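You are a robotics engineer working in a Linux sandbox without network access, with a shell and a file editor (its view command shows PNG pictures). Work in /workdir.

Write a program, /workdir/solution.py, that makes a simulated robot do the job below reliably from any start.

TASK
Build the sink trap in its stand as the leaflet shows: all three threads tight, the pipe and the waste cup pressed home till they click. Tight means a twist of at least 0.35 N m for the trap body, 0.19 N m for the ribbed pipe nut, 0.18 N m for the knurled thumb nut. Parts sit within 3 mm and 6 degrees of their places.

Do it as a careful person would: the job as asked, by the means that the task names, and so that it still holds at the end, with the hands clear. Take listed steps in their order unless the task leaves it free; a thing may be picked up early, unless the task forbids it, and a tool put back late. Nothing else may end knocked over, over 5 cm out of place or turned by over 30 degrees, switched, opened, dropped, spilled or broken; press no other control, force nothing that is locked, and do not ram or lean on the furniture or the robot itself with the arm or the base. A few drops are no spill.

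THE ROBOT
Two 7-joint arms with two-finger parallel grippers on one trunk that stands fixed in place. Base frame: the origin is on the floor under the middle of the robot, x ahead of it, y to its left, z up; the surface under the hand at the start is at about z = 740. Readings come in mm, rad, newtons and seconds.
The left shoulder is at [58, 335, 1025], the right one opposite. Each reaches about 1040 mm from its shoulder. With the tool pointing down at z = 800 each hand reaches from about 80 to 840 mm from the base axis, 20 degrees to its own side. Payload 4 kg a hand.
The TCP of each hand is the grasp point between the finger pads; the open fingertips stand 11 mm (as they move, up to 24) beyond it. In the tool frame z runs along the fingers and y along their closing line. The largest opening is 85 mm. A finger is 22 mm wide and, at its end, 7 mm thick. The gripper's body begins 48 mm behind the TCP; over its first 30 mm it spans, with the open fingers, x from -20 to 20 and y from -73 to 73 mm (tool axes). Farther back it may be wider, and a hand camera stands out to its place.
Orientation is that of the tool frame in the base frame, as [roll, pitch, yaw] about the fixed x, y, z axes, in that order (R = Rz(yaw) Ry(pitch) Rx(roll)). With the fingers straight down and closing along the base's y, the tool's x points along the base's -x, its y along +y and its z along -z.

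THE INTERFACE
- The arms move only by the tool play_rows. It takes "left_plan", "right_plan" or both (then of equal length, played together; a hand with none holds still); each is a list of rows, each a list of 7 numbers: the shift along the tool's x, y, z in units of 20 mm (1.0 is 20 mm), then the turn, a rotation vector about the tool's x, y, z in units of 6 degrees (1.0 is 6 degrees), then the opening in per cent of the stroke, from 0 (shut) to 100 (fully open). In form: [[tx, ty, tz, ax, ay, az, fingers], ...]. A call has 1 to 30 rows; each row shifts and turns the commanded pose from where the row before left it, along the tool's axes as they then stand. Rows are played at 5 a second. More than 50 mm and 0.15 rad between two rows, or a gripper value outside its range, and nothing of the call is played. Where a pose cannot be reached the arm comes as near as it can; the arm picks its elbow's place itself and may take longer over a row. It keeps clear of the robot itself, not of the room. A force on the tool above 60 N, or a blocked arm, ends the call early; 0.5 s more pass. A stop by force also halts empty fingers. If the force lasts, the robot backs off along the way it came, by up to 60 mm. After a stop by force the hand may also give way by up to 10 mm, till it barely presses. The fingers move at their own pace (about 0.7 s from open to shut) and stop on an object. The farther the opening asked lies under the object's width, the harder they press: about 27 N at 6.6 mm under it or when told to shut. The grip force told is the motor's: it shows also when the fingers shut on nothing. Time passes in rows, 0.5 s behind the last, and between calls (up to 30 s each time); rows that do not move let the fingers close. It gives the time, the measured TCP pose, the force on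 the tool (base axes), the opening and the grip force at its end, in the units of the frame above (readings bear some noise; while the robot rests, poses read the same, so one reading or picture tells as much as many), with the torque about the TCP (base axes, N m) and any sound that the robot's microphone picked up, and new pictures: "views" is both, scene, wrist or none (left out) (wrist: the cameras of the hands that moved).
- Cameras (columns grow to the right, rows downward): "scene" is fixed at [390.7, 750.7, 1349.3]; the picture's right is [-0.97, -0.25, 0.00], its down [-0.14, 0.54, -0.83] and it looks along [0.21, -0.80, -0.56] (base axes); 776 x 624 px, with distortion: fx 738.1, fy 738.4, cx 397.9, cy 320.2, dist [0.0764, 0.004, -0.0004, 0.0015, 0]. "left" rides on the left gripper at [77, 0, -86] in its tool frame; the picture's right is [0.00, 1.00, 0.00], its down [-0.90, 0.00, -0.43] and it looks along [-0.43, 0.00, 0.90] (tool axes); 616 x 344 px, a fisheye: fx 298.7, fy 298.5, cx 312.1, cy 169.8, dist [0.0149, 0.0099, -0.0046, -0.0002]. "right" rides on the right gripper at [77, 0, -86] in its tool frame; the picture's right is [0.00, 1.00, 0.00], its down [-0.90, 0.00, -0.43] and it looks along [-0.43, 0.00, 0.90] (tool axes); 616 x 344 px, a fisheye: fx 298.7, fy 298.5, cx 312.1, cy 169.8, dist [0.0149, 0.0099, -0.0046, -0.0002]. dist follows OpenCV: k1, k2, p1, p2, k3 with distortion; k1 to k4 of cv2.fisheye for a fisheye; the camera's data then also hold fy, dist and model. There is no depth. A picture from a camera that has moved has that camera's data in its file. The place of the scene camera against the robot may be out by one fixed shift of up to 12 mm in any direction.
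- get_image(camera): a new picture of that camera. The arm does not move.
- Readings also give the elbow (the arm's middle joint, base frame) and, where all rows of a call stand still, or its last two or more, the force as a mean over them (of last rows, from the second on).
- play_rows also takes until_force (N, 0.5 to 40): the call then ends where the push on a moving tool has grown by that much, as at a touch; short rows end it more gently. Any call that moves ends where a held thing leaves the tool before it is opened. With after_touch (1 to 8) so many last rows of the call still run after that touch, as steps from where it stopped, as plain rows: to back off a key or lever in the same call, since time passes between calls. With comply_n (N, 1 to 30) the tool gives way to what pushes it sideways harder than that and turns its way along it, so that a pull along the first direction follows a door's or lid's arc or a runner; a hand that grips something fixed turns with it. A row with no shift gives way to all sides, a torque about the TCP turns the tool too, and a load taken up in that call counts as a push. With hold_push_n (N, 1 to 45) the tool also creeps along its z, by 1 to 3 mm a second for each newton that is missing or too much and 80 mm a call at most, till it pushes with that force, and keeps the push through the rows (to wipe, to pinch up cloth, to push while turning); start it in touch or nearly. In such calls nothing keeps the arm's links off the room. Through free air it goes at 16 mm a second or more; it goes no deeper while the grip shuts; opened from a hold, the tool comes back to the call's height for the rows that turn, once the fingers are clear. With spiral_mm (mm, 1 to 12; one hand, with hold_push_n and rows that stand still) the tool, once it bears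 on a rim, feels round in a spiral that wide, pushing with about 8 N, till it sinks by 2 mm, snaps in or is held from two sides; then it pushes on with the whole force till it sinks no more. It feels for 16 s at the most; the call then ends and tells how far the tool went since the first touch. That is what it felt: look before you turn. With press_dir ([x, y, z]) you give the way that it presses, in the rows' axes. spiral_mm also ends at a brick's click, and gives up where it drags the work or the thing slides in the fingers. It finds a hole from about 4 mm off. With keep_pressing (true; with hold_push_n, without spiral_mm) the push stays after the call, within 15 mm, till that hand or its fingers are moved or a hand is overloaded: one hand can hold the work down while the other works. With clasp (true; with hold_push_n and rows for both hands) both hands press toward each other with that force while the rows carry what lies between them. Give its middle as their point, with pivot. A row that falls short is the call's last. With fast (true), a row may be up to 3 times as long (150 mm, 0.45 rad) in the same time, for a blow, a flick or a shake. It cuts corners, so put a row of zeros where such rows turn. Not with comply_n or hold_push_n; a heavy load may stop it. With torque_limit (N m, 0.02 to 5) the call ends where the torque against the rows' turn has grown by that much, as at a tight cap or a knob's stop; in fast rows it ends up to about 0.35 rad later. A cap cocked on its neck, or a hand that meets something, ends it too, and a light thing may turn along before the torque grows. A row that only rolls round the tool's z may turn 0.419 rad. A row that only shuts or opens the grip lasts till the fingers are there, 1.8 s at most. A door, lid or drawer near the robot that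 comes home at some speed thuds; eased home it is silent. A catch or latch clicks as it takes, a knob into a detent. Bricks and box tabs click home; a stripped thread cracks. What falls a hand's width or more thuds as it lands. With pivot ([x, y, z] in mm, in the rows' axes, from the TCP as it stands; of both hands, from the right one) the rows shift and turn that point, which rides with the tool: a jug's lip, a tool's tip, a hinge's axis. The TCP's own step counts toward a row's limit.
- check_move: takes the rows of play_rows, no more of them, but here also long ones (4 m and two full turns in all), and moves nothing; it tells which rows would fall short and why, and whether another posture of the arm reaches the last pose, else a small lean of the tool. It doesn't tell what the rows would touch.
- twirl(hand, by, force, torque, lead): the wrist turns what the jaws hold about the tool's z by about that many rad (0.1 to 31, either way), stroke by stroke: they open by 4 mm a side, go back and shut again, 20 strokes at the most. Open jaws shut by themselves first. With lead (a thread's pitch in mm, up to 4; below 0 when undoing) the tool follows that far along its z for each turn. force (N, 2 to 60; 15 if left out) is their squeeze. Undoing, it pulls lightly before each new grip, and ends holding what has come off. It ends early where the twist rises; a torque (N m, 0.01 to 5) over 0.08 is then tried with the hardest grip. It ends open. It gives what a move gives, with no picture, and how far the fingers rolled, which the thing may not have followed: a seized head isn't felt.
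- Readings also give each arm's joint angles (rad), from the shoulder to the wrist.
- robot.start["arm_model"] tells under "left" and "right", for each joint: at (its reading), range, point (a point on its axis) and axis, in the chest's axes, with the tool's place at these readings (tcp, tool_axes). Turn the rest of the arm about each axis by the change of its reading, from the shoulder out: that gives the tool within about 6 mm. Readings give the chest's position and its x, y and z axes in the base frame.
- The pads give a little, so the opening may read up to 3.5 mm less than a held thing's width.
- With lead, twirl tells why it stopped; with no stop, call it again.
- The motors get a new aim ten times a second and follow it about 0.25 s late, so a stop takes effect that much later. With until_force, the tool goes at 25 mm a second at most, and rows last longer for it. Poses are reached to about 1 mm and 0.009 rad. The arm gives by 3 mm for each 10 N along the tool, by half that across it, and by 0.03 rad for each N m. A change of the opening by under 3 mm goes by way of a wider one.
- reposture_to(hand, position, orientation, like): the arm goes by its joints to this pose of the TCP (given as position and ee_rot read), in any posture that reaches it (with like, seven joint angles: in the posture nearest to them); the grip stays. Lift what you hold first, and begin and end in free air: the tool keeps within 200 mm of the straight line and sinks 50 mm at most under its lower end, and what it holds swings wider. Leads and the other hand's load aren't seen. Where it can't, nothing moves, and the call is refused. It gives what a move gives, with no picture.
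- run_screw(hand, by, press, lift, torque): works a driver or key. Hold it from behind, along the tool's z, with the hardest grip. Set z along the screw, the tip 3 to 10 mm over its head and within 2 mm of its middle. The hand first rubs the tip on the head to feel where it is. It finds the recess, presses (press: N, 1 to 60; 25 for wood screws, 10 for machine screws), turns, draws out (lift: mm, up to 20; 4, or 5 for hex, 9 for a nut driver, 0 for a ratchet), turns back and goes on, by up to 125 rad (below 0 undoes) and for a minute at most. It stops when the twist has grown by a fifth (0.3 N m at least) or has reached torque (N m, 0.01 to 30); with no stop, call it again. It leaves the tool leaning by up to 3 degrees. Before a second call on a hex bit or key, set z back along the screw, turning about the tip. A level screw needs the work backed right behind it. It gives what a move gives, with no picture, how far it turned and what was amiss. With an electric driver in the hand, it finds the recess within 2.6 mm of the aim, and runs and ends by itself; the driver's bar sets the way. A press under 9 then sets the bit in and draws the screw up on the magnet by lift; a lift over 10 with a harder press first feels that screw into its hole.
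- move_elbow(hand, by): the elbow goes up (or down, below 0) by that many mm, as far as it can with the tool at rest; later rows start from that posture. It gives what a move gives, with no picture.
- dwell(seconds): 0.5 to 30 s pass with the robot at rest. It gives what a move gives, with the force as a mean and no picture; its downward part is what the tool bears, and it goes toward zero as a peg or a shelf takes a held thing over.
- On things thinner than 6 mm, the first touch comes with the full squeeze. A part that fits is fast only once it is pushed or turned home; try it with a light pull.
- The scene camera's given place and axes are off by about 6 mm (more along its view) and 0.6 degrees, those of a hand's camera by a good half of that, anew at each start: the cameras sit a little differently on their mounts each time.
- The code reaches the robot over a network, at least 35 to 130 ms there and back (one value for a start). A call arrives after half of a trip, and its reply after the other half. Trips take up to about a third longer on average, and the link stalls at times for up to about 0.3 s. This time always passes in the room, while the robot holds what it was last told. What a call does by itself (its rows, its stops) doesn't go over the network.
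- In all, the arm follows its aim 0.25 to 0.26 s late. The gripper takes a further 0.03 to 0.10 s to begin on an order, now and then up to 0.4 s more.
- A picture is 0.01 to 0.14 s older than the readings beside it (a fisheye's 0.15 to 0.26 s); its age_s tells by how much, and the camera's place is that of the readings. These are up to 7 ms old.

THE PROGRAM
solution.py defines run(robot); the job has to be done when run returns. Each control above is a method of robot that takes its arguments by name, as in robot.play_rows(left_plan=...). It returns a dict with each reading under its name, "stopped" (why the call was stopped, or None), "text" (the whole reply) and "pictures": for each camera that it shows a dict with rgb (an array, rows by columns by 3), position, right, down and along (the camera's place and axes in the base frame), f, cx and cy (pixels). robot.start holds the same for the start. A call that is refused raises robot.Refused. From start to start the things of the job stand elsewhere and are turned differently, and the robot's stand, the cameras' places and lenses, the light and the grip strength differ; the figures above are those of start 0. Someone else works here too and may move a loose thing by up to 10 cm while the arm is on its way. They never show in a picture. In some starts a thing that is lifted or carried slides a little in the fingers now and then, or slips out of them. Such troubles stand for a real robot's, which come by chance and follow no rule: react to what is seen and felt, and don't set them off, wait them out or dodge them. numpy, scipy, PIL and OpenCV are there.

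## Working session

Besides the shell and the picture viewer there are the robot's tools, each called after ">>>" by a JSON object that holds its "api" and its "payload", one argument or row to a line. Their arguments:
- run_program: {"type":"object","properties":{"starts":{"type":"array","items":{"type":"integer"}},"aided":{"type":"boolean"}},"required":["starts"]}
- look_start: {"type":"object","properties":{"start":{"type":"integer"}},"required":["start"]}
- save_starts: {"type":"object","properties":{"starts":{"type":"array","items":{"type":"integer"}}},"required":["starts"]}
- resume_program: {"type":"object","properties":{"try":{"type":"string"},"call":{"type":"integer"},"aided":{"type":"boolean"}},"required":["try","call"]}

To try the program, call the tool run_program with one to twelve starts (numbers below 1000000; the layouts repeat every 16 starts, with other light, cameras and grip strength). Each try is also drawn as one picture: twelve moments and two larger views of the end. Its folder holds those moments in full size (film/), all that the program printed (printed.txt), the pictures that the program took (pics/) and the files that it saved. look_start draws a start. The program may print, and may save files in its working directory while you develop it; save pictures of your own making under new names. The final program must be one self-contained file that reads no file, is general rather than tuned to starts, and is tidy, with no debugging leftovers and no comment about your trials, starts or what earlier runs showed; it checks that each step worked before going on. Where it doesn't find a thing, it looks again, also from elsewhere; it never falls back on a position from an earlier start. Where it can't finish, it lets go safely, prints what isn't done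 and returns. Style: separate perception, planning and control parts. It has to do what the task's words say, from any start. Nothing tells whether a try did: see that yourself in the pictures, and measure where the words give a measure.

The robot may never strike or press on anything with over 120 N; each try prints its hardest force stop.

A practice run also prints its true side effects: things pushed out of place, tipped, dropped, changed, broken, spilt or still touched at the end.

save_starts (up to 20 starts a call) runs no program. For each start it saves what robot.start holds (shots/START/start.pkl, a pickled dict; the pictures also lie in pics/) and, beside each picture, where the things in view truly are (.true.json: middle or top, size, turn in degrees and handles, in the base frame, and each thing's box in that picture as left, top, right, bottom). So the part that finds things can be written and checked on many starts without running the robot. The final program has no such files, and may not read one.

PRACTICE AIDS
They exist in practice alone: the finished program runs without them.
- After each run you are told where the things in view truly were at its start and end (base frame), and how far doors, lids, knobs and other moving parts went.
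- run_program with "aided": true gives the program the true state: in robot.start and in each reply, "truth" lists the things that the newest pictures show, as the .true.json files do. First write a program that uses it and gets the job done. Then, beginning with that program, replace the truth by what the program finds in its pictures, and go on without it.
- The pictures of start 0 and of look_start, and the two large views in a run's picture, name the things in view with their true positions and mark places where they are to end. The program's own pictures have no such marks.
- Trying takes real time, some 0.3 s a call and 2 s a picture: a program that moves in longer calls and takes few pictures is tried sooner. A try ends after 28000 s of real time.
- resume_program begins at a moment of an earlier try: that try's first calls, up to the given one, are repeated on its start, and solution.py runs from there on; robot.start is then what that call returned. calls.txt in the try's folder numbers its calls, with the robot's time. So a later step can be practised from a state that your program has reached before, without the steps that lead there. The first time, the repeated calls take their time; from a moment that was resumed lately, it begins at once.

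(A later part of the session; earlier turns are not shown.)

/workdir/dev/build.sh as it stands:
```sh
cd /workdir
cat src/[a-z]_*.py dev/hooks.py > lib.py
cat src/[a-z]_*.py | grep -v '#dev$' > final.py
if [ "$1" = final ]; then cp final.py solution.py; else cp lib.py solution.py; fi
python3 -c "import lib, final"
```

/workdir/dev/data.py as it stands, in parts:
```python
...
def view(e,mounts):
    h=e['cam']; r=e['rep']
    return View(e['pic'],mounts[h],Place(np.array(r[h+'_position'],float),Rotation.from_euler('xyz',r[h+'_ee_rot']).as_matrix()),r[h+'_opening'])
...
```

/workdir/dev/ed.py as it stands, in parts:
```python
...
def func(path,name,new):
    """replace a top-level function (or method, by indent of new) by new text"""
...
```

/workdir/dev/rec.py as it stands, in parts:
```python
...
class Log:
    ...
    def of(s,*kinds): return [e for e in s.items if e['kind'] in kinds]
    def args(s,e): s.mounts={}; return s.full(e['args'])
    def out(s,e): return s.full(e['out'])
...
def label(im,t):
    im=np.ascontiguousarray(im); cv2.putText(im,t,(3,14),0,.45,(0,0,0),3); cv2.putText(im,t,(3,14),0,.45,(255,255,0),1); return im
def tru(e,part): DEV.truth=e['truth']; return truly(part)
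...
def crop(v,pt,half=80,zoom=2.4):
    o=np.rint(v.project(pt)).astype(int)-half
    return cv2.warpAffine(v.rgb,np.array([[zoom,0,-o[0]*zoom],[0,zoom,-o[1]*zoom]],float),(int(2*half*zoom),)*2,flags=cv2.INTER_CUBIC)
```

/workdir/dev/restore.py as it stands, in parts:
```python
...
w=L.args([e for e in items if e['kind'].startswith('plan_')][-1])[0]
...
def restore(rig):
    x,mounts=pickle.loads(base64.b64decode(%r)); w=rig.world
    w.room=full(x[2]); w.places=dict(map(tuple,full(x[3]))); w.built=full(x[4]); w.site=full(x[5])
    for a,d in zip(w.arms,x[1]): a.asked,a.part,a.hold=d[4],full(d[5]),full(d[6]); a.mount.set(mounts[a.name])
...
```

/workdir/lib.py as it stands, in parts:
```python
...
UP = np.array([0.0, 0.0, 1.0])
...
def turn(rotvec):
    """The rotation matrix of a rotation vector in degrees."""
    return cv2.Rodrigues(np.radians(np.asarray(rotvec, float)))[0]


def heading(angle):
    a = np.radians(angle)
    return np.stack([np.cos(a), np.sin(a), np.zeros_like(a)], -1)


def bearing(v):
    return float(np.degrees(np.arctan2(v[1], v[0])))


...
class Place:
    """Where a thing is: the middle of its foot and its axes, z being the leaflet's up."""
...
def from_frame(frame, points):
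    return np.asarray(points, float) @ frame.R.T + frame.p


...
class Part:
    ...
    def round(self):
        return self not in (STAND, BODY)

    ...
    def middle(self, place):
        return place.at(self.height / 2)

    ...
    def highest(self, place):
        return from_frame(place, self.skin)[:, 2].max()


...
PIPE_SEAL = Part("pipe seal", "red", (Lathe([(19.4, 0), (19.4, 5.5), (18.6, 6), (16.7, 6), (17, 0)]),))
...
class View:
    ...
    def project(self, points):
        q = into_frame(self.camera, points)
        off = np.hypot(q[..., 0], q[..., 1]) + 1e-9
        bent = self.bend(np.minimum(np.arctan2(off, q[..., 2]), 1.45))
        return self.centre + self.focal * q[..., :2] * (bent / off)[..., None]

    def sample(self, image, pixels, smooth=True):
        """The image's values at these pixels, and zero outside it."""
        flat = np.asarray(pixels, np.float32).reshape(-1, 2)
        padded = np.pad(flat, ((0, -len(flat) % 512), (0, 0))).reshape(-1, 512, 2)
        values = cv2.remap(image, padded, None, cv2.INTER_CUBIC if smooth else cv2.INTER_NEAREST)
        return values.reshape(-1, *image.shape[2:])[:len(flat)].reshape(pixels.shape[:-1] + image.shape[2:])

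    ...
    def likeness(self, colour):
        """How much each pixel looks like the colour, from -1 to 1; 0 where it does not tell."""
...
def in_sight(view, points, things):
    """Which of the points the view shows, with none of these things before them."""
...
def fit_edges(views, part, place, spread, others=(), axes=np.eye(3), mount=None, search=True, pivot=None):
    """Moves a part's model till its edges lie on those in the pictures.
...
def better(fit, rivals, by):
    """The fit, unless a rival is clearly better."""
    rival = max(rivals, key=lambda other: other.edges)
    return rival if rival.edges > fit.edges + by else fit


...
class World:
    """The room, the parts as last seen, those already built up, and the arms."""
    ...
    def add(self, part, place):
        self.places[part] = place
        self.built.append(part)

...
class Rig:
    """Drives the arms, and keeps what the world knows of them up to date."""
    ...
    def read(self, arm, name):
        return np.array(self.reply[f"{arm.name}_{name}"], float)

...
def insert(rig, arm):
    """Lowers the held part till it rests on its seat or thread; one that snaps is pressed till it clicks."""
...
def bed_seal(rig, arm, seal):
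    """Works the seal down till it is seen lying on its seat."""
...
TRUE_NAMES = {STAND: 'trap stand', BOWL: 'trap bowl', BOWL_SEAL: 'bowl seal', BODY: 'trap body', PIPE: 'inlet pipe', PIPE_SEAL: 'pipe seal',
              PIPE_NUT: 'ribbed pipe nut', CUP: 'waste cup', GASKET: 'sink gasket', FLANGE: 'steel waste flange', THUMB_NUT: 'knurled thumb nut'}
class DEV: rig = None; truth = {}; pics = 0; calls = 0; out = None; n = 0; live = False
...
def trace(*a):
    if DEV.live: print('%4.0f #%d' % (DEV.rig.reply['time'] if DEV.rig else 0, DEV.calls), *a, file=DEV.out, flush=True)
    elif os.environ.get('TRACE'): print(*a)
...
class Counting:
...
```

```bash
cd /workdir && sed -n 281,600p src/i_job.py; cat dev/hooks.py
```

```text
        rig.move(arm, over.moved(UP * 10))
    set_down(rig, arm)
    raise Trouble(f"the {part.name} does not go in")


def lay_seal(rig, arm):
    """Hooks the pinched seal over its tube, with the inner fingertip at the rim, and lets it drop."""
    world, seal = rig.world, arm.part
    line_up(rig, arm)
    look_at_tower(rig, arm, arm.pose, GOES_ON[seal], within=0.8)
    way = [laying_pose(world, arm, seal, dip, slack) for dip, slack in SEALS[seal].hooking]
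    for pose in [way[0].moved(UP * 8), *way]:
        rig.align(arm, pose, within=0.4)
        trace("  low", arm.pose.p - pose.p, rig.read(arm, "force"), arm.hold, truly(seal), truly(GOES_ON[seal]))  #dev
    world.add(seal, world.seat(seal))
    rig.fingers(arm, arm.opening + SEALS[seal].loosened)
    rig.wait(0.5)
    let_go(rig, arm, GRIPS[seal].width + 12, back=30)
    report("released", seal, GOES_ON[seal])  #dev


def tamp(rig, arm, part, line, opening):
    """Slides the fingertips down beside the tube that the part is round, and so pushes the part down."""
    world, reach = rig.world, finger_reach(opening)
    place, arm.asked = world.places[part], opening
    over = closing_along(arm, [*place.p[:2], world.top() + 8 + reach], line)
    rig.travel({arm: over.backed(20)})
    rig.align(arm, over)
    rig.feel(arm, over.at_height(part.highest(place) - 3 + reach), force=7, step=2)
    trace("  tamp", part.name, arm.pose.p[2] - reach - part.highest(place), rig.read(arm, "force"), arm.opening)  #dev
    rig.move(arm, over.backed(20))
    report("tamped", part, GOES_ON[part])  #dev


def press_level(rig, arm, seal, place):
    """Strokes the high side of a cocked seal outward and down, till it is level with the rim."""
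    world, high, arm.asked = rig.world, -heading(bearing(place.axis)), 0.0
    tips = np.array([*world.places[seal].p[:2], world.rim(seal) + 0.5]) + high * (seal.radius - 5)
    low = closing_along(arm, tips + UP * finger_reach(0), bearing(high))
    over = low.moved(UP * 16 - high * place.tilt / 4)
    rig.travel({arm: over.backed(15)})
    rig.align(arm, over)
    rig.feel(arm, low, force=4, step=1)
    trace("  pressed", arm.pose.p - low.p, rig.read(arm, "force"), truly(seal))  #dev
    rig.move(arm, arm.pose.backed(30))
    report("levelled", seal, GOES_ON[seal])  #dev


def centre_seal(rig, arm, seal, line):
    """Closes the fingers to the seal's width round the trap's axis, which eases the seal off the rim."""
    world, widths = rig.world, 2 * seal.radius + np.array([16, 12, 8, 4, -0.5])
    tips = world.rim(seal) - SEALS[seal].centred_at - 4
    low = closing_along(arm, [*world.places[seal].p[:2], tips + finger_reach(widths[0])], line)
    rise, arm.asked = world.top() + 12 - tips, widths[0]
    rig.travel({arm: low.backed(rise + 15)})
    reach_in(rig, arm, low, rise)
    rig.close_in_stages(arm, widths, rise=4)
    trace("  closed", arm.opening, rig.read(arm, "force"), rig.read(arm, "finger_force"))  #dev
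    let_go(rig, arm, widths[0], back=rise + 15)
    report("centred", seal, GOES_ON[seal])  #dev


def look_at_seal(rig, arm, seal):
    """Where the seal lies on the trap. One that is not there is taken off the list of what is built."""
    world, pose = rig.world, inspecting_pose(rig.world, arm)
    for yaw in (0, 60, -60):
        view, = rig.look_from({arm: arm.drawn_in(pose.turned(yaw, world.places[seal].p))})
        place = find_seal(view, seal, world.seat(seal), world.rim(seal), world.others(seal))
        if place:
            return place
    world.built.remove(seal)
    del world.places[seal]
    raise Trouble(f"the {seal.name} is not on the trap")


def bed_seal(rig, arm, seal):
    """Works the seal down till it is seen lying on its seat."""
    world = rig.world
    for tries, aslant in enumerate((0, 0, 0, 45, -45, 90, 0)):
        place = look_at_seal(rig, arm, seal)
        off = seal.middle(place) - seal.middle(world.seat(seal))
        if np.linalg.norm(off[:2]) < (3 if seal is PIPE_SEAL else 2.2) and off[2] < 2 and place.tilt < 3.5:
            return
        line = bearing(off + place.axis * seal.radius) + aslant
        if seal is not PIPE_SEAL:
            centre_seal(rig, arm, seal, line)
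        if seal is PIPE_SEAL and seal.highest(place) > world.rim(seal) + 3 and place.tilt > 12:
            press_level(rig, arm, seal, place)
        elif seal is PIPE_SEAL or tries:
            tamp(rig, arm, seal, line, SEALS[seal].tamping)
    raise Trouble(f"the {seal.name} does not lie flat")


def put_on(rig, part):
    world = rig.world
    if STAND not in world.built:
        set_up_stand(rig)
    arm = next((arm for arm in world.arms if arm.part is part), None)
    if part not in world.built:
        arm = arm or fetch(rig, part)
        (lay_seal if part.is_seal else insert)(rig, arm)
    if part.is_seal:
        bed_seal(rig, arm or world.right, part)
    report("put on", part, GOES_ON[part])  #dev


# ---------------------------------------------------------------- the job: threads

def hold_tower(rig, part):
    """The left hand takes hold of the bowl or the cup from the side, so that it cannot turn."""
    world, arm = rig.world, rig.world.left
    pose = holding_pose(Place(np.array([*world.places[part].p[:2], world.places[STAND].p[2]]), world.site.R), part)
    go_home(rig, *world.arms)
    rig.fingers(arm, 85)
    rig.reposture(arm, arm.level)
    rig.travel({arm: pose.backed(80).at_height(max(pose.p[2] + 10, 900))})
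    rig.travel({arm: pose.backed(80)})
    trace("  holder", rig.read(arm, "joint angles"), rig.read(arm, "elbow"))  #dev
    rig.move(arm, pose.backed(50))
    reach_in(rig, arm, pose, 50)
    rig.fingers(arm, 0)
    trace("  holding", arm.opening, rig.read(arm, "force"))  #dev
    if abs(arm.opening - GRIPS[part].width) > 3.5:
        raise Trouble(f"the {part.name} is not held well")


def release_tower(rig):
    arm = rig.world.left
    let_go(rig, arm, 85, back=80)
    rig.travel({arm: arm.pose.at_height(max(arm.pose.p[2], 900))})
    go_home(rig, arm)


def grip_built(rig, arm, part, grip, yaw):
    """Grips a part of the trap from above."""
    world = rig.world
    pose = Pose(world.places[part].at(grip.height - grip.depth + finger_reach(grip.width)), yaw)
    rise = world.top() + 12 + finger_reach(grip.width) - pose.p[2]
    arm.asked = grip.width + 16
    rig.travel({arm: pose.backed(rise)})
    reach_in(rig, arm, pose, rise)
    shut_on(rig, arm, grip)


def grip_barrel(rig, arm):
    """Grips the body's barrel to both sides of its outlet."""
    world = rig.world
    look_at_tower(rig, arm, inspecting_pose(world, arm), BODY)
    first = arm.above(world.places[BODY].p, FIRST_TWIST).yaw
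    grip_built(rig, arm, BODY, BARREL, first - (first - world.places[BODY].yaw) % 180)


def leave_tower(rig, arm):
    """Lets go of the trap and rises clear of it."""
    let_go(rig, arm, arm.opening + 16, back=rig.world.top() + 45 - arm.pose.p[2])


def shut_on(rig, arm, grip):
    rig.fingers(arm, 0)
    trace("  shut", arm.opening, rig.read(arm, "finger_force"), rig.read(arm, "force"), rig.read(arm, "moment"), rig.sounds)  #dev
    if abs(arm.opening - grip.width) > 3.5:
        raise Trouble("the part to be turned is not between the fingers")


def wind_back(rig, arm, part):
    """Opens, turns back to the start of a stroke and grips again."""
    start = arm.above([*rig.world.places[part].p[:2], arm.pose.p[2]], FIRST_TWIST)
    rig.fingers(arm, GRIPS[part].width + 13)
    rig.roll(arm, arm.pose.yaw - start.yaw, pace=22)
    rig.align(arm, start, within=0.6)
    shut_on(rig, arm, GRIPS[part])


def stroke(rig, arm, part, angle, pace, limit):
    """One clockwise stroke with a light push. Returns whether the twist reached the limit."""
    world, thread = rig.world, THREADS[part]
    angle = min(angle, rig.turning_room(arm))
    height = arm.pose.p[2]  #dev
    turned, stiff = rig.roll(arm, angle, pace, hold_push_n=3, torque_limit=limit)
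    place = world.places[part].turned(turn(-UP * turned), world.places[part].p)
    world.places[part] = place.moved(UP * max(-thread.pitch * turned / 360, world.seat(part).p[2] - place.p[2]))
    trace("  stroke %.0f/%.0f" % (turned, angle), stiff, "dz %.1f" % (arm.pose.p[2] - height), rig.read(arm, "force"), rig.read(arm, "moment"), arm.opening, rig.sounds, truly(part))  #dev
    return stiff


def run_down(rig, arm, part):
    """Spins the part down its thread, to just short of where it stiffens."""
    world, thread, stiff, stalls = rig.world, THREADS[part], False, 0
    grip_built(rig, arm, part, GRIPS[part], arm.above(world.places[part].p, FIRST_TWIST).yaw)
    while world.turning_left(part) > thread.ramp + 35 and stalls < 2:
        if stiff or rig.turning_room(arm) < 30:
            wind_back(rig, arm, part)
        stiff = stroke(rig, arm, part, world.turning_left(part) - thread.ramp - 25, 12, 0.7 * thread.tight)
        stalls += stiff


def twist_home(rig, arm, part):
    """Turns the part slowly, each time with a fresh grip, till the twist reaches its limit. Returns whether it did."""
    for _ in range(8):
        if part is BODY:
            leave_tower(rig, arm)
            grip_barrel(rig, arm)
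        else:
            wind_back(rig, arm, part)
        if stroke(rig, arm, part, 90, 3, THREADS[part].limit):
            return True
    return False


def tighten(rig, part):
    """The left hand holds the trap while the right one screws the part down till it is tight."""
    world, arm = rig.world, rig.world.right
    hold_tower(rig, CUP if part is THUMB_NUT else BOWL)
    look_at_tower(rig, arm, inspecting_pose(world, arm), PIPE if part is PIPE_NUT else part)
    run_down(rig, arm, part)
    tight = twist_home(rig, arm, part)
    leave_tower(rig, arm)
    release_tower(rig)
    trace("  turning left %.0f" % world.turning_left(part))  #dev
    if not tight:
        raise Trouble(f"the {part.name} does not come tight")
    if world.turning_left(part) > 270:
        raise Trouble(f"the {part.name} binds before it is down")
    world.places[part] = replace(world.places[part], p=world.seat(part).p)


def aim_outlet(rig):
    """Turns the trap in its stand till the outlet lies along it, as the leaflet shows."""
    world, arm = rig.world, rig.world.right
    for _ in range(4):
        pose = outlet_pose(world, arm)
        view = look_at_tower(rig, arm, pose, BODY)
        stand = find_upright(view, STAND, world.places[STAND], world.others(STAND)) or world.places[STAND]
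        world.places[STAND] = replace(world.places[STAND], R=stand.R)
        error = wrap(world.places[BODY].yaw - stand.yaw, 180)
        trace("outlet off by %.1f" % error, truly(BODY), truly(STAND))  #dev
        if abs(error) < 2.5:
            return
        top = world.built[-1]
        grip_built(rig, arm, top, GRIPS[top], arm.above(stand.p, 180 - error / 2).yaw)
        turned, _ = rig.roll(arm, error, pace=6)
        leave_tower(rig, arm)
        world.places[BODY] = world.places[BODY].turned(turn(-UP * turned), world.places[BODY].p)
    raise Trouble("the outlet does not stay along the stand")


def press_tower(rig):
    """Presses on the finished trap, which takes both snaps home and tells its height."""
    world, arm = rig.world, rig.world.right
    look_at_tower(rig, arm, inspecting_pose(world, arm), THUMB_NUT)
    arm.asked = 6.0
    top = arm.above(world.places[THUMB_NUT].at(THUMB_NUT.height + finger_reach(arm.asked)))
    rig.travel({arm: top.backed(14)})
    rig.feel(arm, top.backed(-8), force=9, step=1)
    gap = arm.pose.p[2] - top.p[2]
    trace("pressed %.1f" % gap, rig.read(arm, "force"), rig.sounds)  #dev
    rig.move(arm, top.backed(30))
    arm.asked = 85.0
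    if gap > 3:
        raise Trouble("the trap stands higher than it should")


# ---------------------------------------------------------------- the job

def steps():
    """The leaflet's steps: what each is to achieve, the function that does it, and its arguments."""
    yield "find the parts", take_stock, ()
    yield "set up the stand", set_up_stand, ()
    for part in PARTS[1:]:
        yield f"put on the {part.name}", put_on, (part,)
        if part in THREADS:
            yield f"tighten the {part.name}", tighten, (part,)
        if part in (BODY, THUMB_NUT):
            yield "turn the outlet along the stand", aim_outlet, ()
    yield "press the snaps home", press_tower, ()


def recover(rig):
    """Frees hands that grip the trap and takes the empty ones clear, so that a step can be tried again."""
    world = rig.world
    rig.wait(2)
    for arm in (world.right, world.left):
        if arm.part is None:
            with suppress(Trouble, rig.robot.Refused):
                let_go(rig, arm, arm.opening + 16, back=70 if effort(arm.pose, arm.home) > 15 else 0)
                go_home(rig, arm)


def attempt(rig, aim, step, arguments):
    """Tries a step a few times. Returns whether it worked."""
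    for _ in range(4):
        try:
            trace("==", aim)  #dev
            step(rig, *arguments)
            return True
        except (Trouble, rig.robot.Refused) as trouble:
            print(f"While trying to {aim}: {trouble}.")
            recover(rig)
    return False


def stand_clear(rig):
    empty_hands(rig)
    go_home(rig, *rig.world.arms)


def run(robot):
    rig, todo = Rig(robot, World()), list(steps())
    while todo and attempt(rig, *todo[0]):
        todo.pop(0)
    attempt(rig, "take the hands clear", stand_clear, ())
    print("Not done: " + "; ".join(aim for aim, _, _ in todo) if todo else "The trap is built.")


# ======== development hooks
import pickle, os, time, traceback, copyreg
np.set_printoptions(precision=1, suppress=True, linewidth=250)
TRUE_NAMES = {STAND: 'trap stand', BOWL: 'trap bowl', BOWL_SEAL: 'bowl seal', BODY: 'trap body', PIPE: 'inlet pipe', PIPE_SEAL: 'pipe seal',
              PIPE_NUT: 'ribbed pipe nut', CUP: 'waste cup', GASKET: 'sink gasket', FLANGE: 'steel waste flange', THUMB_NUT: 'knurled thumb nut'}
class DEV: rig = None; truth = {}; pics = 0; calls = 0; out = None; n = 0; live = False
Pose.__repr__ = lambda s: 'P(%s y%.0f l%s)' % (s.p, s.yaw, np.array(s.lean).round())
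Place.__repr__ = lambda s: 'L(%s t%.1f y%.0f)' % (s.p, s.tilt, s.yaw)
Sighting.__repr__ = lambda s: '%s a%.0f s%.2f e%.2f' % (s.place, s.area, s.share, s.edges)
def trace(*a):
    if DEV.live: print('%4.0f #%d' % (DEV.rig.reply['time'] if DEV.rig else 0, DEV.calls), *a, file=DEV.out, flush=True)
    elif os.environ.get('TRACE'): print(*a)
def truly(part):
    t = DEV.truth.get(TRUE_NAMES[part])
    return '' if not t else 'T(%.0f %.0f z%.0f-%.0f t%d y%.0f)' % (*true_middle(part)[:2], *t['foot_top_z'], t['tilt'], t['yaw'])
def true_middle(part):
    t = DEV.truth[TRUE_NAMES[part]]; c = np.array(t['centre'], float)
    return c - heading(t['yaw']) * 10.5 if part is BODY else c
def report(tag, *parts):
    w = DEV.rig.world
    for part in parts:
        pl = w.places.get(part) or next((carried_by(a.pose, a.hold) for a in w.arms if a.part is part), None)
        err = part.middle(pl) - true_middle(part) if pl and TRUE_NAMES[part] in DEV.truth else ''
        trace('  >', tag, part.name, pl, 'err', err, truly(part))
def part_named(n): return next(p for p in (*PARTS, DRYING_BOARD) if p.name == n)
def plain(x):
    if isinstance(x, Part): return ('part', x.name)
    if isinstance(x, View): return ('view', x.number, x.mount.error, plain(Place(x.tool.p, x.tool.R)), x.opening, x.camera_name)
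    if isinstance(x, Place): return ('place', x.p, x.R)
    if isinstance(x, Pose): return ('pose', x.p, x.yaw, x.lean)
    if isinstance(x, Room): return ('room', x.middle, plain(x.leaflet), plain(x.stand))
    if isinstance(x, (list, tuple)): return [plain(y) for y in x]
    if isinstance(x, dict): return [[plain(k), plain(v)] for k, v in x.items()]
    if isinstance(x, Arm): return ('arm', x.name, plain(x.pose), x.opening, x.asked, plain(x.part), plain(x.hold))
    if isinstance(x, World): return ('world', plain(x.arms), plain(x.room), plain(x.places), plain(x.built), plain(x.site))
    if callable(x) or isinstance(x, Grasp): return None
    return x
def record(kind, **k):
    with open('log.pkl', 'ab') as f: pickle.dump(dict(kind=kind, call=DEV.calls, truth=dict(DEV.truth), **k), f)
def logged(name):
    f = globals()[name]
    def g(*a):
        if not DEV.live: return f(*a)
        args = plain(a); out = None
        try: out = f(*a); return out
        finally: record(name, args=args, out=plain(out))
    globals()[name] = g
for name in [n for n in globals() if n.startswith(('find_', 'plan_site', 'plan_direct', 'plan_moving', 'fit_mount')) and n not in ('find_alike', 'find_leaflet', 'find_tower')]: logged(name)
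_note, _look, _run = Rig.note, Rig.look, run
def note(s, reply):
    DEV.rig = s
    for t in reply.get('truth') or []: DEV.truth[t['name']] = t
    ex = [l[:200] for l in reply['text'].split('\n') if not l.startswith(('left_', 'right_', 'chest', 'time')) and 'joints allow' not in l and 'was asked' not in l and 'amount asked' not in l and l != 'taken']
    r = _note(s, reply)
    if ex and DEV.calls: trace('  !', ex)
    return r
def look(s, arm):
    v = _look(s, arm); v.number = DEV.pics; v.camera_name = arm.name; DEV.pics += 1
    record('picture', number=v.number, png=cv2.imencode('.png', v.rgb)[1], data=dict(position=v.given.p, right=v.given.R[:, 0], down=v.given.R[:, 1], along=v.given.R[:, 2], f=v.focal[0], fy=v.focal[1], cx=v.centre[0], cy=v.centre[1], dist=v.dist))
    return v
class Counting:
    def __init__(s, r): s.r = r
    def __getattr__(s, n):
        a = getattr(s.r, n)
        if n in ('start', 'Refused'): return a
        def g(**k):
            DEV.calls += 1
            return a(**k)
        return g
def run(robot):
    DEV.live = True; DEV.out = open('trace.txt', 'w')
    import builtins; say = builtins.print
    globals()['print'] = lambda *a, **k: (say(*a, **k), None if 'file' in k else trace('PRINT', *a))
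    try: _run(Counting(robot))
    except Exception:
        trace(traceback.format_exc()); say(traceback.format_exc()[-600:]); record('crash', args=plain([DEV.rig.world]))
    import resource; say('time', DEV.rig.reply['time'], 'cpu', round(time.process_time()), 'calls', DEV.calls, 'pics', DEV.pics, 'MB', resource.getrusage(0).ru_maxrss // 1000)
Rig.note, Rig.look = note, look
```

```bash
cd /workdir && cat dev/rec.py w/s4.py dev/restore.py dev/x_release.py dev/ed.py dev/tr.sh; sh dev/tr.sh 037_start77 295 330
```

```text
import sys,pickle; sys.path[:0]=['/workdir','/workdir/dev']
import lib; from lib import *
from data import overlay,mont
np.set_printoptions(precision=1,suppress=True,linewidth=220)
class Log:
    def __init__(s,run):
        s.run=run; s.items=[]; s.pics={}
        with open(f'/workdir/runs/{run}/log.pkl','rb') as f:
            while True:
                try: e=pickle.load(f)
                except EOFError: break
                if e['kind']=='picture': s.pics[e['number']]=e
                else: s.items.append(e)
    def of(s,*kinds): return [e for e in s.items if e['kind'] in kinds]
    def args(s,e): s.mounts={}; return s.full(e['args'])
    def out(s,e): return s.full(e['out'])
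    def full(s,x):
        if isinstance(x,tuple):
            k=x[0]
            if k=='part': return part_named(x[1])
            if k=='place': return Place(x[1],x[2])
            if k=='pose': return Pose(*x[1:])
            if k=='room': return Room(x[1],*map(s.full,x[2:]))
            if k=='view':
                p=s.pics[x[1]]; m=s.mounts.setdefault(x[5],Mount()); m.set(x[2]); v=View(dict(p['data'],rgb=cv2.imdecode(p['png'],1)),m,s.full(x[3]),x[4]); v.number=x[1]; v.camera_name=x[5]; return v
            if k=='world':
                w=World(); w.room=s.full(x[2]); w.places=dict(map(tuple,s.full(x[3]))); w.built=s.full(x[4]); w.site=s.full(x[5])
                for a,d in zip(w.arms,x[1]): a.pose,a.opening,a.asked,a.part,a.hold=s.full(d[2]),d[3],d[4],s.full(d[5]),s.full(d[6])
                return w
        if isinstance(x,list): return [s.full(y) for y in x]
        return x
def label(im,t):
    im=np.ascontiguousarray(im); cv2.putText(im,t,(3,14),0,.45,(0,0,0),3); cv2.putText(im,t,(3,14),0,.45,(255,255,0),1); return im
def tru(e,part): DEV.truth=e['truth']; return truly(part)
def terr(e,part,place): DEV.truth=e['truth']; return part.middle(place)-true_middle(part)
def crop(v,pt,half=80,zoom=2.4):
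    o=np.rint(v.project(pt)).astype(int)-half
    return cv2.warpAffine(v.rgb,np.array([[zoom,0,-o[0]*zoom],[0,zoom,-o[1]*zoom]],float),(int(2*half*zoom),)*2,flags=cv2.INTER_CUBIC)
import sys; sys.path.insert(0,"/workdir/dev")
from rec import *
import time,glob
for run in ['037_start77','036_start57','037_start64','037_start70','037_start74']:
    L=Log(run)
    for e in L.of('find_seal'):
        v,seal,seat,rim,others=L.args(e)
        if seal is not PIPE_SEAL and run!='037_start64': continue
        t=time.time(); pl=find_seal(v,seal,seat,rim,[tuple(o) for o in others])
        print(run,e['call'],seal.name,pl and (seal.middle(pl),round(pl.tilt),round(bearing(pl.axis)),round(seal.highest(pl)-rim,1)),tru(e,seal),'%.1fs'%(time.time()-t))
"""restore.py RUN CALL script.py: solution.py = lib + world as at that call + script (defines steps())"""
import sys,base64,pickle; sys.path[:0]=['/workdir/dev']
from rec import *
L=Log(sys.argv[1]); N=int(sys.argv[2]); items=[e for e in L.items if e['call']<=N]
w=L.args([e for e in items if e['kind'].startswith('plan_')][-1])[0]
k0=max(i for i,e in enumerate(items) if e['kind'].startswith('plan_')); mounts={}
def walk(x):
    if isinstance(x,tuple) and x[0]=='view': mounts[x[5]]=x[2]
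    elif isinstance(x,list): [walk(y) for y in x]
for e in items: walk(e['args'])
for e in items[k0:]:
    if e['kind']=='find_in_hand':
        v,part,hold=L.args(e); a=getattr(w,v.camera_name); a.part,a.hold,a.asked=part,L.out(e) or hold,0; w.places.pop(part,None)
    if e['kind']=='find_upright' and e['out']:
        part=L.args(e)[1]; w.shift_tower(part,L.out(e))
blob=base64.b64encode(pickle.dumps((plain(w),mounts))).decode()
src=open('/workdir/lib.py').read()+'''
import base64
def full(x):
    if isinstance(x,tuple):
        k=x[0]
        if k=='part': return part_named(x[1])
        if k=='place': return Place(x[1],x[2])
        if k=='pose': return Pose(*x[1:])
        if k=='room': return Room(x[1],*map(full,x[2:]))
    if isinstance(x,list): return [full(y) for y in x]
    return x
def restore(rig):
    x,mounts=pickle.loads(base64.b64decode(%r)); w=rig.world
    w.room=full(x[2]); w.places=dict(map(tuple,full(x[3]))); w.built=full(x[4]); w.site=full(x[5])
    for a,d in zip(w.arms,x[1]): a.asked,a.part,a.hold=d[4],full(d[5]),full(d[6]); a.mount.set(mounts[a.name])
'''%blob+open(sys.argv[3]).read()
open('/workdir/solution.py','w').write(src); print([(a.name,a.part and a.part.name) for a in w.arms],[p.name for p in w.built])
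def run(robot):
    DEV.live = True; DEV.out = open('trace.txt', 'w')
    rig = Rig(Counting(robot), World()); restore(rig); w = rig.world; arm = w.right; seal = PIPE_SEAL
    rnd = np.random.default_rng()
    dip, slack = 7, -0.8; rnd = np.random.default_rng(time.time_ns())
    err = rnd.normal(size=3) * 0.5
    way = [laying_pose(w, arm, seal, d, s).moved(err) for d, s in ((15, 3), (dip, slack))]
    for pose in [way[0].moved(UP * 8), *way]: rig.align(arm, pose, within=0.4)
    say = lambda t: print(t, truly(seal), 'pipe', truly(PIPE), round(arm.opening, 1))
    print('err', err); say('low')
    arm.part = None
    rig.fingers(arm, arm.opening + 3.2); rig.wait(0.5); say('first')
    rig.fingers(arm, 14); say('second')
    rig.move(arm, arm.pose.moved(UP * 25)); say('up')
def sub(path,a,b,n=1):
    path='/workdir/src/'+{'a':'a_head','c':'c_geom','d':'d_parts','e':'e_view','f':'f_find','g':'g_plan','h':'h_control','i':'i_job'}[path]+'.py' if len(path)==1 else path
    s=open(path).read(); assert a in s,(path,a); open(path,'w').write(s.replace(a,b) if n==0 else s.replace(a,b,n))
def func(path,name,new):
    """replace a top-level function (or method, by indent of new) by new text"""
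    import re
    path='/workdir/src/'+{'a':'a_head','c':'c_geom','d':'d_parts','e':'e_view','f':'f_find','g':'g_plan','h':'h_control','i':'i_job'}[path]+'.py'
    L=open(path).read().split('\n'); ks=[k for k,l in enumerate(L) if re.match(r'\s*(def|class) %s[(:]'%name,l)]; assert len(ks)==1,(name,ks)
    k=ks[0]; ind=len(L[k])-len(L[k].lstrip()); j=k+1
    while j<len(L) and (not L[j].strip() or len(L[j])-len(L[j].lstrip())>ind): j+=1
    while not L[j-1].strip(): j-=1
    if not new:
        while j<len(L) and not L[j].strip(): j+=1
    L[k:j]=new.strip('\n').split('\n') if new else []
    open(path,'w').write('\n'.join(L))
# tr.sh run from to [pattern]
awk -v a=${2:-0} -v b=${3:-99999} '($1+0>=a && $1+0<=b) || $1 !~ /^[0-9]+$/' /workdir/runs/$1/trace.txt | grep -v "'taken'" | grep -vE "> (put on|lined up|tamped|released) (stand|bowl L|trap body L.*z8[12].-88|inlet pipe L.*z8[56].-9[34]|waste cup L.*z92.-9[67])" | grep -E "${4:-.}" | sed -E 's/([0-9]\.[0-9])[0-9]{3,}/\1/g; s/  +/ /g; s/\[ /[/g; s/ \]/]/g' | cut -c1-${W:-190}
 296 #159 > released bowl seal L([545. 15.2 817.] t0.0 y0) err [2. 2.2 0.] T(543 13 z817-821 t0 y-106)
 297 #161 seal bowl seal seated 0.83 [-0.9 -1. -0.4] t1.6 best 0.83 [-0.9 -1. -0.4] t1.6 colour 0.58
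 297 #161 > put on bowl seal L([545. 15.2 817.] t0.0 y0) err [2. 2.2 0.] T(543 13 z817-821 t0 y-106)
 297 #161 == put on the trap body
 297 #161 grasp trap body ('left', P([543.4 215.9 830.] y165 l[-0. -0.]), 0, 55)
 302 #165 again trap body L([543.6 215.3 746.5] t0.1 y86) a5289 s0.55 e0.73
 302 #165 > close trap body L([543.7 215.4 747.] t0.1 y86) err [0.4 1.8 -0.] T(543 214 z747-815 t0 y86)
 310 #169 gripped trap body 38.0 36.3 [0.3 -0.7 0.4] [0.3 0.2 -1.4]
 311 #170 > lifted trap body L([543.6 213.4 781.8] t0.2 y86) err [0.4 0. -0.2] T(543 214 z782-851 t1 y86)
 314 #172 in hand trap body [0.3 -1. -0.9] [0.1 0.4 0.6] edges 0.63 -> 0.63
 314 #172 upright bowl [-0.5 -0.4 0.] yaw 0.0 edges 0.74/231
 314 #172 > tower bowl L([544.5 14.8 767.] t0.0 y-30) err [1.5 1.8 0.] T(543 13 z767-829 t0 y131)
 320 #178 > lined up trap body L([545.1 14.9 836.9] t0.2 y70) err [1.5 0.7 0.9] T(544 14 z836-905 t1 y71)
 323 #179 first touch [0.9 0.4 7.2] [-0.4 -0.9 0.5] []
 323 #179 inserted trap body gap 1.2 [-0.4 -0.9 0.5] []
 324 #181 > put on trap body L([544.5 14.8 827.] t0.0 y70) err [1.9 1.7 0.] T(543 13 z827-895 t0 y71)
 324 #181 == tighten the trap body
```

```bash
cd /workdir && grep -n "#31[0-9]\|#32[0-9]" runs/037_start77/trace.txt | cut -c1-220; cat > w/u1.py <<'E'
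import sys; sys.path.insert(0,"/workdir/dev")
from rec import *
ims=[]
for run in ['037_start77','036_start57']:
    L=Log(run)
    for e in L.of('find_seal'):
        v,seal,seat,rim,others=L.args(e)
        if seal is not PIPE_SEAL: continue
        t=e['truth'].get('pipe seal'); print(run,e['call'],t and {k:t[k] for k in t if k not in('box','name')}, rim, seat)
        ims.append(label(crop(v,np.array([*seat.p[:2],rim-5]),70,2.4),f'{run} {e["call"]}'))
from PIL import Image
Image.fromarray(np.vstack([np.hstack((ims+[ims[0]*0]*4)[i:i+4]) for i in range(0,len(ims),4)])).save('w/a.png')
E
python3 w/u1.py
```

```text
172: 578 #312   low [ 1.  -0.3  0.1] [ 0.3  0.3 -0.7] L([  2.1 -17.4  23.9] t174.8 y15) T(546 13 z940-953 t10 y-78) T(545 13 z865-944 t0 y-54)
173: 580 #314   > released pipe seal L([545.6  15.8 889. ] t0.0 y0) err [  4.6  -1.2 -48. ] T(541 17 z921-959 t37 y-83)
174: 580 #314   > released inlet pipe L([545.6  15.8 865.5] t0.0 y-30) err [1.6 1.8 0.5] T(544 14 z865-944 t0 y-54)
175: 582 #316   seal pipe seal seated 0.40 [-0.9 -0.5 -0.1] t1.1 best 0.44 [-0.5  0.1 49.5] t15.6 colour -0.16
176: 585 #318   seal pipe seal seated 0.44 [-0.7 -1.5  0.1] t0.2 best 0.44 [-0.7 -1.5  0.1] t0.2 colour -0.13
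177: 591 #320   seal pipe seal seated 0.53 [ 0.3 -0.7 -0.2] t0.4 best 0.53 [ 0.3 -0.7 -0.2] t0.4 colour -0.99
178: 591 #320 PRINT While trying to put on the pipe seal: the pipe seal is not on the trap.
179: 602 #326 == put on the pipe seal
037_start77 316 {'centre': [541.0, 16.0, 940.0], 'size': [39.0, 39.0, 6.0], 'yaw': -83.0, 'tilt': 37, 'foot_top_z': [921.0, 959.0]} 943.5 L([545.6  15.8 889. ] t0.0 y0)
037_start77 318 {'centre': [541.0, 16.0, 940.0], 'size': [39.0, 39.0, 6.0], 'yaw': -83.0, 'tilt': 37, 'foot_top_z': [921.0, 959.0]} 943.5 L([545.6  15.8 889. ] t0.0 y0)
037_start77 320 {'centre': [541.0, 16.0, 940.0], 'size': [39.0, 39.0, 6.0], 'yaw': -83.0, 'tilt': 37, 'foot_top_z': [921.0, 959.0]} 943.5 L([545.6  15.8 889. ] t0.0 y0)
036_start57 191 {'centre': [608.0, -14.0, 821.0], 'size': [39.0, 39.0, 6.0], 'yaw': -8.0, 'tilt': 43, 'foot_top_z': [801.0, 841.0]} 825.0 L([609.3 -19.8 770.5] t0.0 y0)
036_start57 193 {'centre': [608.0, -14.0, 821.0], 'size': [39.0, 39.0, 6.0], 'yaw': -8.0, 'tilt': 43, 'foot_top_z': [801.0, 841.0]} 825.0 L([609.3 -19.8 770.5] t0.0 y0)
036_start57 209 {'centre': [568.0, -2.0, 750.0], 'size': [39.0, 39.0, 6.0], 'yaw': 99.0, 'tilt': 180, 'foot_top_z': [747.0, 753.0]} 825.0 L([609.3 -19.8 770.5] t0.0 y0)
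036_start57 211 {'centre': [568.0, -2.0, 750.0], 'size': [39.0, 39.0, 6.0], 'yaw': 99.0, 'tilt': 180, 'foot_top_z': [747.0, 753.0]} 825.0 L([609.3 -19.8 770.5] t0.0 y0)
036_start57 213 {'centre': [568.0, -2.0, 750.0], 'size': [39.0, 39.0, 6.0], 'yaw': 99.0, 'tilt': 180, 'foot_top_z': [747.0, 753.0]} 825.0 L([609.3 -19.8 770.5] t0.0 y0)
```

View /workdir/w/a.png

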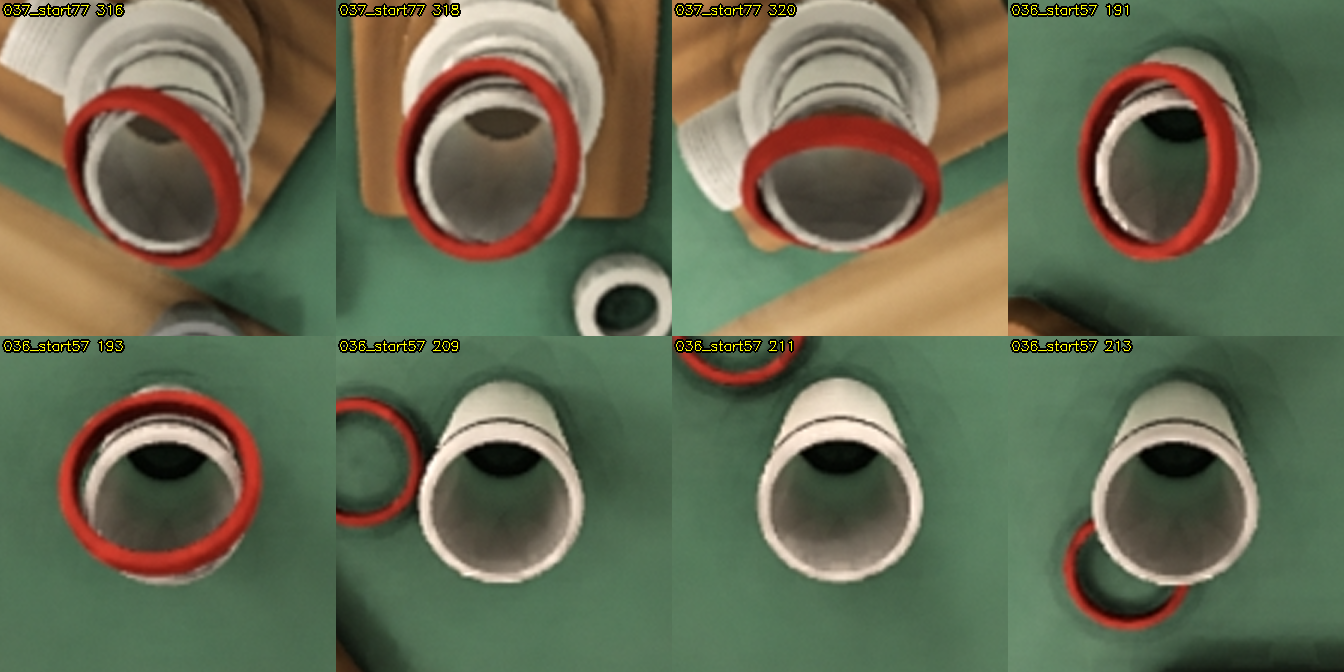

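```bash
cd /workdir && cat > w/u2.py <<'E'
import sys; sys.path.insert(0,"/workdir/dev")
from ed import *
func('f','cocked','''
def catching_places(seal, seat, rim):
    """The ways in which a seal can stick round its tube: nearly level at any height, or cocked over the rim."""
    low = seal.middle(seat)[2]
    for tilt in range(8, 49, 6):
        rise = seal.radius * np.sin(np.radians(tilt))
        lowest = low + rise - 2 if tilt < 10 else max(low + rise - 2, rim - 7)
        for way, height in itertools.product(np.arange(0, 360, 15), np.arange(lowest, rim + 3, 2.5)):
            R, off = turn(heading(way + 90) * tilt), heading(way) * max(1.5, tilt / 8.5)
            yield Place(np.array([*seat.p[:2], height]) + off - R[:, 2] * seal.height / 2, R)
''')
func('f','shows_ring','''
def ring_points(seal, place):
    radius, height = seal.pieces[0].profile.mean(0)
    return from_frame(place, heading(np.arange(0, 360, 6)) * radius + UP * height)


def shows_ring(view, seal, place, others):
    """From -1 to 1: whether the seal's colour is there, where it would be in sight."""
    points = ring_points(seal, place)
    pixels = view.project(points[in_sight(view, points, others)])
    return view.sample(view.likeness(seal.colour), pixels).mean() if len(pixels) > 5 else 0.0
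''')
func('f','find_seal','''
def find_seal(view, seal, seat, rim, others):
    """Where a seal lies that was let go over a tube: on its seat, caught on the rim or stuck between; else None."""
    def fit_from(guess):
        return fit_edges([view], seal, guess, (1.5, 1.5, 1.5, 3, 3, 0.1), others)

    def is_there(fit):
        trace("  seal", seal.name, "%.2f" % fit.edges, fit.place.p - seat.p, "t%.1f" % fit.place.tilt, "colour %.2f" % shows_ring(view, seal, fit.place, others))  #dev
        return fit.edges > 0.5 and shows_ring(view, seal, fit.place, others) > 0

    guesses = list(catching_places(seal, seat, rim))
    coloured = cv2.GaussianBlur(np.maximum(view.likeness(seal.colour), 0), (0, 0), 2.5)
    cover = view.sample(coloured, view.project([ring_points(seal, guess) for guess in guesses])).mean(1)
    fits = [fit for fit in map(fit_from, [seat, *(guesses[k] for k in np.argsort(-cover)[:7])]) if is_there(fit)]
    return better(fits[0], fits, by=0.04).place if fits else None
''')
E
python3 w/u2.py && sh dev/build.sh && cat > w/s4.py <<'E'
import sys; sys.path.insert(0,"/workdir/dev")
from rec import *
import time,glob,os
runs=sorted(os.path.basename(r) for r in glob.glob('/workdir/runs/03[67]_*'))[int(sys.argv[1])::2]
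for run in runs:
    L=Log(run)
    for e in L.of('find_seal'):
        v,seal,seat,rim,others=L.args(e)
        t=time.time(); pl=find_seal(v,seal,seat,rim,[tuple(o) for o in others]); old=L.out(e)
        T=e['truth'].get(TRUE_NAMES[seal]); tt=min(T['tilt'],180-T['tilt'])
        ok = pl is not None and abs(pl.tilt-tt)<3 and abs(seal.middle(pl)[2]-T['centre'][2])<2
        if not ok or tt>4: print('ok ' if ok else 'BAD',run,e['call'],seal.name,pl and (seal.middle(pl),round(pl.tilt),round(bearing(pl.axis)),round(seal.highest(pl)-rim,1)),'old',old and round(old.tilt),tru(e,seal),'%.1fs'%(time.time()-t))
E
export OMP_NUM_THREADS=1; python3 w/s4.py 0 > w/o1 & python3 w/s4.py 1 > w/o2; wait; cat w/o1 w/o2
```

```text
BAD 036_start49 191 pipe seal None old None T(347 162 z740-746 t0 y-50) 0.4s
BAD 036_start49 193 pipe seal None old None T(347 162 z740-746 t0 y-50) 0.4s
BAD 036_start49 195 pipe seal None old None T(347 162 z740-746 t0 y-50) 0.4s
BAD 036_start51 171 pipe seal (array([390.4, 118.2, 814. ]), 8, 31, np.float64(1.5)) old 15 T(389 119 z804-821 t12 y-4) 0.5s
BAD 036_start51 192 pipe seal (array([391.7, 117.5, 767. ]), 9, -43, np.float64(-45.2)) old None T(389 118 z740-746 t0 y-7) 0.5s
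BAD 036_start51 194 pipe seal (array([390.3, 119. , 767.1]), 8, 93, np.float64(-45.3)) old 0 T(389 118 z740-746 t0 y-7) 0.5s
BAD 036_start53 270 pipe seal (array([612.6, 159.3, 773.9]), 8, 2, np.float64(-45.4)) old None T(610 159 z747-753 t0 y-55) 0.4s
BAD 036_start53 272 pipe seal (array([611.8, 162. , 773.1]), 1, 60, np.float64(-48.8)) old 1 T(610 159 z747-753 t0 y-55) 0.4s
ok  036_start55 267 pipe seal (array([570.7, 200.3, 818.4]), 10, 125, np.float64(-0.3)) old 15 T(571 199 z811-828 t11 y-61) 0.4s
BAD 036_start55 281 pipe seal (array([573.4, 199.3, 773.1]), 0, 49, np.float64(-48.8)) old 0 T(571 198 z747-753 t0 y-59) 0.5s
BAD 036_start55 293 pipe seal (array([571.3, 201.6, 773.9]), 9, 107, np.float64(-45.3)) old None T(570 198 z747-753 t0 y-60) 0.5s
BAD 036_start55 295 pipe seal None old None T(570 198 z747-753 t0 y-60) 0.5s
BAD 036_start55 297 pipe seal None old None T(570 198 z747-753 t0 y-60) 0.5s
BAD 036_start60 187 pipe seal (array([613.2, 141.2, 773.1]), 1, 29, np.float64(-48.7)) old 1 T(610 141 z747-753 t0 y29) 0.4s
ok  037_start64 327 pipe seal (array([557.3,  -1.3, 940.3]), 17, 120, np.float64(5.2)) old 18 T(558 0 z929-951 t20 y-83) 0.5s
ok  037_start64 346 pipe seal (array([557.6,  -1.3, 938. ]), 17, 124, np.float64(2.7)) old 19 T(559 0 z928-951 t19 y-82) 0.6s
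BAD 037_start67 279 pipe seal (array([394.8,   0.1, 933.2]), 15, 149, np.float64(4.6)) old 17 T(394 -1 z924-939 t12 y-49) 0.6s
ok  037_start73 287 pipe seal (array([562.3, -27.2, 938.2]), 16, 119, np.float64(2.6)) old 18 T(561 -27 z930-946 t13 y-57) 0.4s
ok  037_start76 271 pipe seal (array([543.4,   0.5, 938.3]), 15, 131, np.float64(2.6)) old 17 T(545 0 z931-948 t15 y-57) 0.5s
ok  037_start78 242 pipe seal (array([528.2,   0.7, 940.3]), 16, 132, np.float64(4.9)) old 18 T(529 1 z930-948 t16 y-71) 0.4s
BAD 036_start50 279 pipe seal (array([611.1, 120.8, 774. ]), 8, -12, np.float64(-45.3)) old None T(609 121 z747-753 t0 y-76) 0.5s
BAD 036_start50 281 pipe seal (array([610.8, 123.3, 773.1]), 1, 55, np.float64(-48.7)) old 1 T(609 121 z747-753 t0 y-76) 0.5s
ok  036_start52 178 pipe seal (array([369. , 162.7, 815. ]), 14, -3, np.float64(4.4)) old 16 T(367 163 z804-822 t13 y-33) 0.5s
BAD 036_start52 197 pipe seal None old None T(368 163 z740-746 t0 y-32) 0.5s
BAD 036_start52 199 pipe seal (array([367.6, 164.1, 766.1]), 0, 168, np.float64(-48.7)) old 0 T(368 163 z740-746 t0 y-32) 0.5s
ok  036_start54 163 pipe seal (array([410.4,   1.7, 813. ]), 15, 150, np.float64(2.8)) old 18 T(411 3 z804-824 t15 y1) 0.5s
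BAD 036_start54 180 pipe seal (array([412.4,   3.2, 765.9]), 1, 36, np.float64(-48.9)) old 1 T(412 3 z740-746 t0 y0) 0.5s
BAD 036_start54 199 pipe seal None old None T(412 2 z740-746 t0 y0) 0.5s
BAD 036_start54 201 pipe seal (array([413.4,   2.1, 766. ]), 1, 61, np.float64(-48.7)) old 1 T(412 2 z740-746 t0 y0) 0.5s
BAD 036_start54 215 pipe seal None old None T(412 2 z740-746 t0 y0) 0.5s
BAD 036_start54 217 pipe seal (array([413.1,   1.8, 766.3]), 1, 16, np.float64(-48.5)) old 1 T(412 2 z740-746 t0 y0) 0.5s
BAD 036_start54 235 pipe seal (array([412.4,   2.5, 766.3]), 1, 87, np.float64(-48.5)) old 1 T(412 2 z740-746 t0 y0) 0.5s
ok  036_start57 191 pipe seal (array([607.8, -14.8, 820.2]), 44, 104, np.float64(10.5)) old None T(608 -14 z801-841 t43 y-8) 0.5s
ok  036_start57 193 pipe seal (array([607.4, -14.4, 820.7]), 43, 103, np.float64(10.7)) old 17 T(608 -14 z801-841 t43 y-8) 0.5s
BAD 036_start57 209 pipe seal None old None T(568 -2 z747-753 t180 y99) 0.5s
BAD 036_start57 211 pipe seal None old None T(568 -2 z747-753 t180 y99) 0.5s
BAD 036_start57 213 pipe seal None old None T(568 -2 z747-753 t180 y99) 0.5s
BAD 036_start59 277 pipe seal (array([569.7, 200. , 819.1]), 8, 138, np.float64(-0.3)) old 17 T(571 201 z812-831 t15 y-38) 0.5s
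BAD 036_start59 297 pipe seal (array([571.2, 199.3, 774. ]), 9, 16, np.float64(-45.3)) old None T(571 201 z747-753 t0 y-33) 0.5s
BAD 036_start59 299 pipe seal (array([571.3, 200.9, 774.1]), 9, 31, np.float64(-45.1)) old None T(571 201 z747-753 t0 y-33) 0.6s
BAD 036_start59 301 pipe seal (array([569.6, 198.1, 773.1]), 0, -145, np.float64(-48.7)) old 0 T(571 201 z747-753 t0 y-33) 0.5s
ok  036_start63 165 pipe seal (array([501.4, 192.1, 822. ]), 14, 105, np.float64(4.4)) old 17 T(500 193 z813-829 t15 y1) 0.5s
BAD 036_start63 183 pipe seal (array([503. , 191.3, 773.2]), 0, 67, np.float64(-48.7)) old 0 T(500 192 z747-753 t0 y-4) 0.5s
ok  037_start66 265 pipe seal (array([560.4,   1.5, 940.2]), 18, 121, np.float64(5.2)) old 19 T(560 0 z928-952 t20 y-45) 0.5s
ok  037_start70 262 pipe seal (array([422.6, -10.8, 932. ]), 16, 127, np.float64(3.6)) old 18 T(422 -12 z922-944 t19 y-31) 0.6s
ok  037_start70 278 pipe seal (array([422.7, -11.7, 931.6]), 14, -166, np.float64(2.5)) old 15 T(422 -13 z923-942 t14 y-30) 0.5s
ok  037_start72 307 pipe seal (array([588.9,  -1. , 937.4]), 9, 179, np.float64(-0.2)) old 15 T(591 -1 z930-946 t11 y-45) 0.4s
ok  037_start74 261 pipe seal (array([572.4,   0.3, 940.5]), 14, 92, np.float64(4.5)) old 17 T(574 0 z930-949 t15 y-12) 0.4s
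ok  037_start74 279 pipe seal (array([572.7,  -0.2, 939. ]), 15, 15, np.float64(3.2)) old 16 T(574 0 z930-949 t15 y-12) 0.4s
ok  037_start77 316 pipe seal (array([541.7,  18. , 940.3]), 38, 149, np.float64(10.8)) old None T(541 16 z921-959 t37 y-83) 0.4s
ok  037_start77 318 pipe seal (array([541.6,  17.8, 939.1]), 38, 148, np.float64(9.4)) old None T(541 16 z921-959 t37 y-83) 0.4s
ok  037_start77 320 pipe seal (array([541.7,  17.8, 938.6]), 36, 148, np.float64(8.6)) old None T(541 16 z921-959 t37 y-83) 0.4s
ok  037_start79 288 pipe seal (array([529.8,  -0.3, 940.5]), 16, 105, np.float64(4.9)) old 17 T(531 1 z931-949 t17 y2) 0.4s
```

```bash
cd /workdir && cat > dev/x_bed.py <<'E'
def run(robot):
    DEV.live = True; DEV.out = open('trace.txt', 'w')
    rig = Rig(Counting(robot), World()); restore(rig); w = rig.world; arm = w.right; seal = PIPE_SEAL
    arm.part = None; arm.asked = 19; w.add(seal, w.seat(seal))
    try: bed_seal(rig, arm, seal)
    except Exception: trace(traceback.format_exc())
    print(open('trace.txt').read()[-3000:])
E
python3 dev/restore.py 037_start77 314 dev/x_bed.py
```

```text
[('left', None), ('right', 'pipe seal')] ['stand', 'bowl', 'bowl seal', 'trap body', 'inlet pipe']
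```

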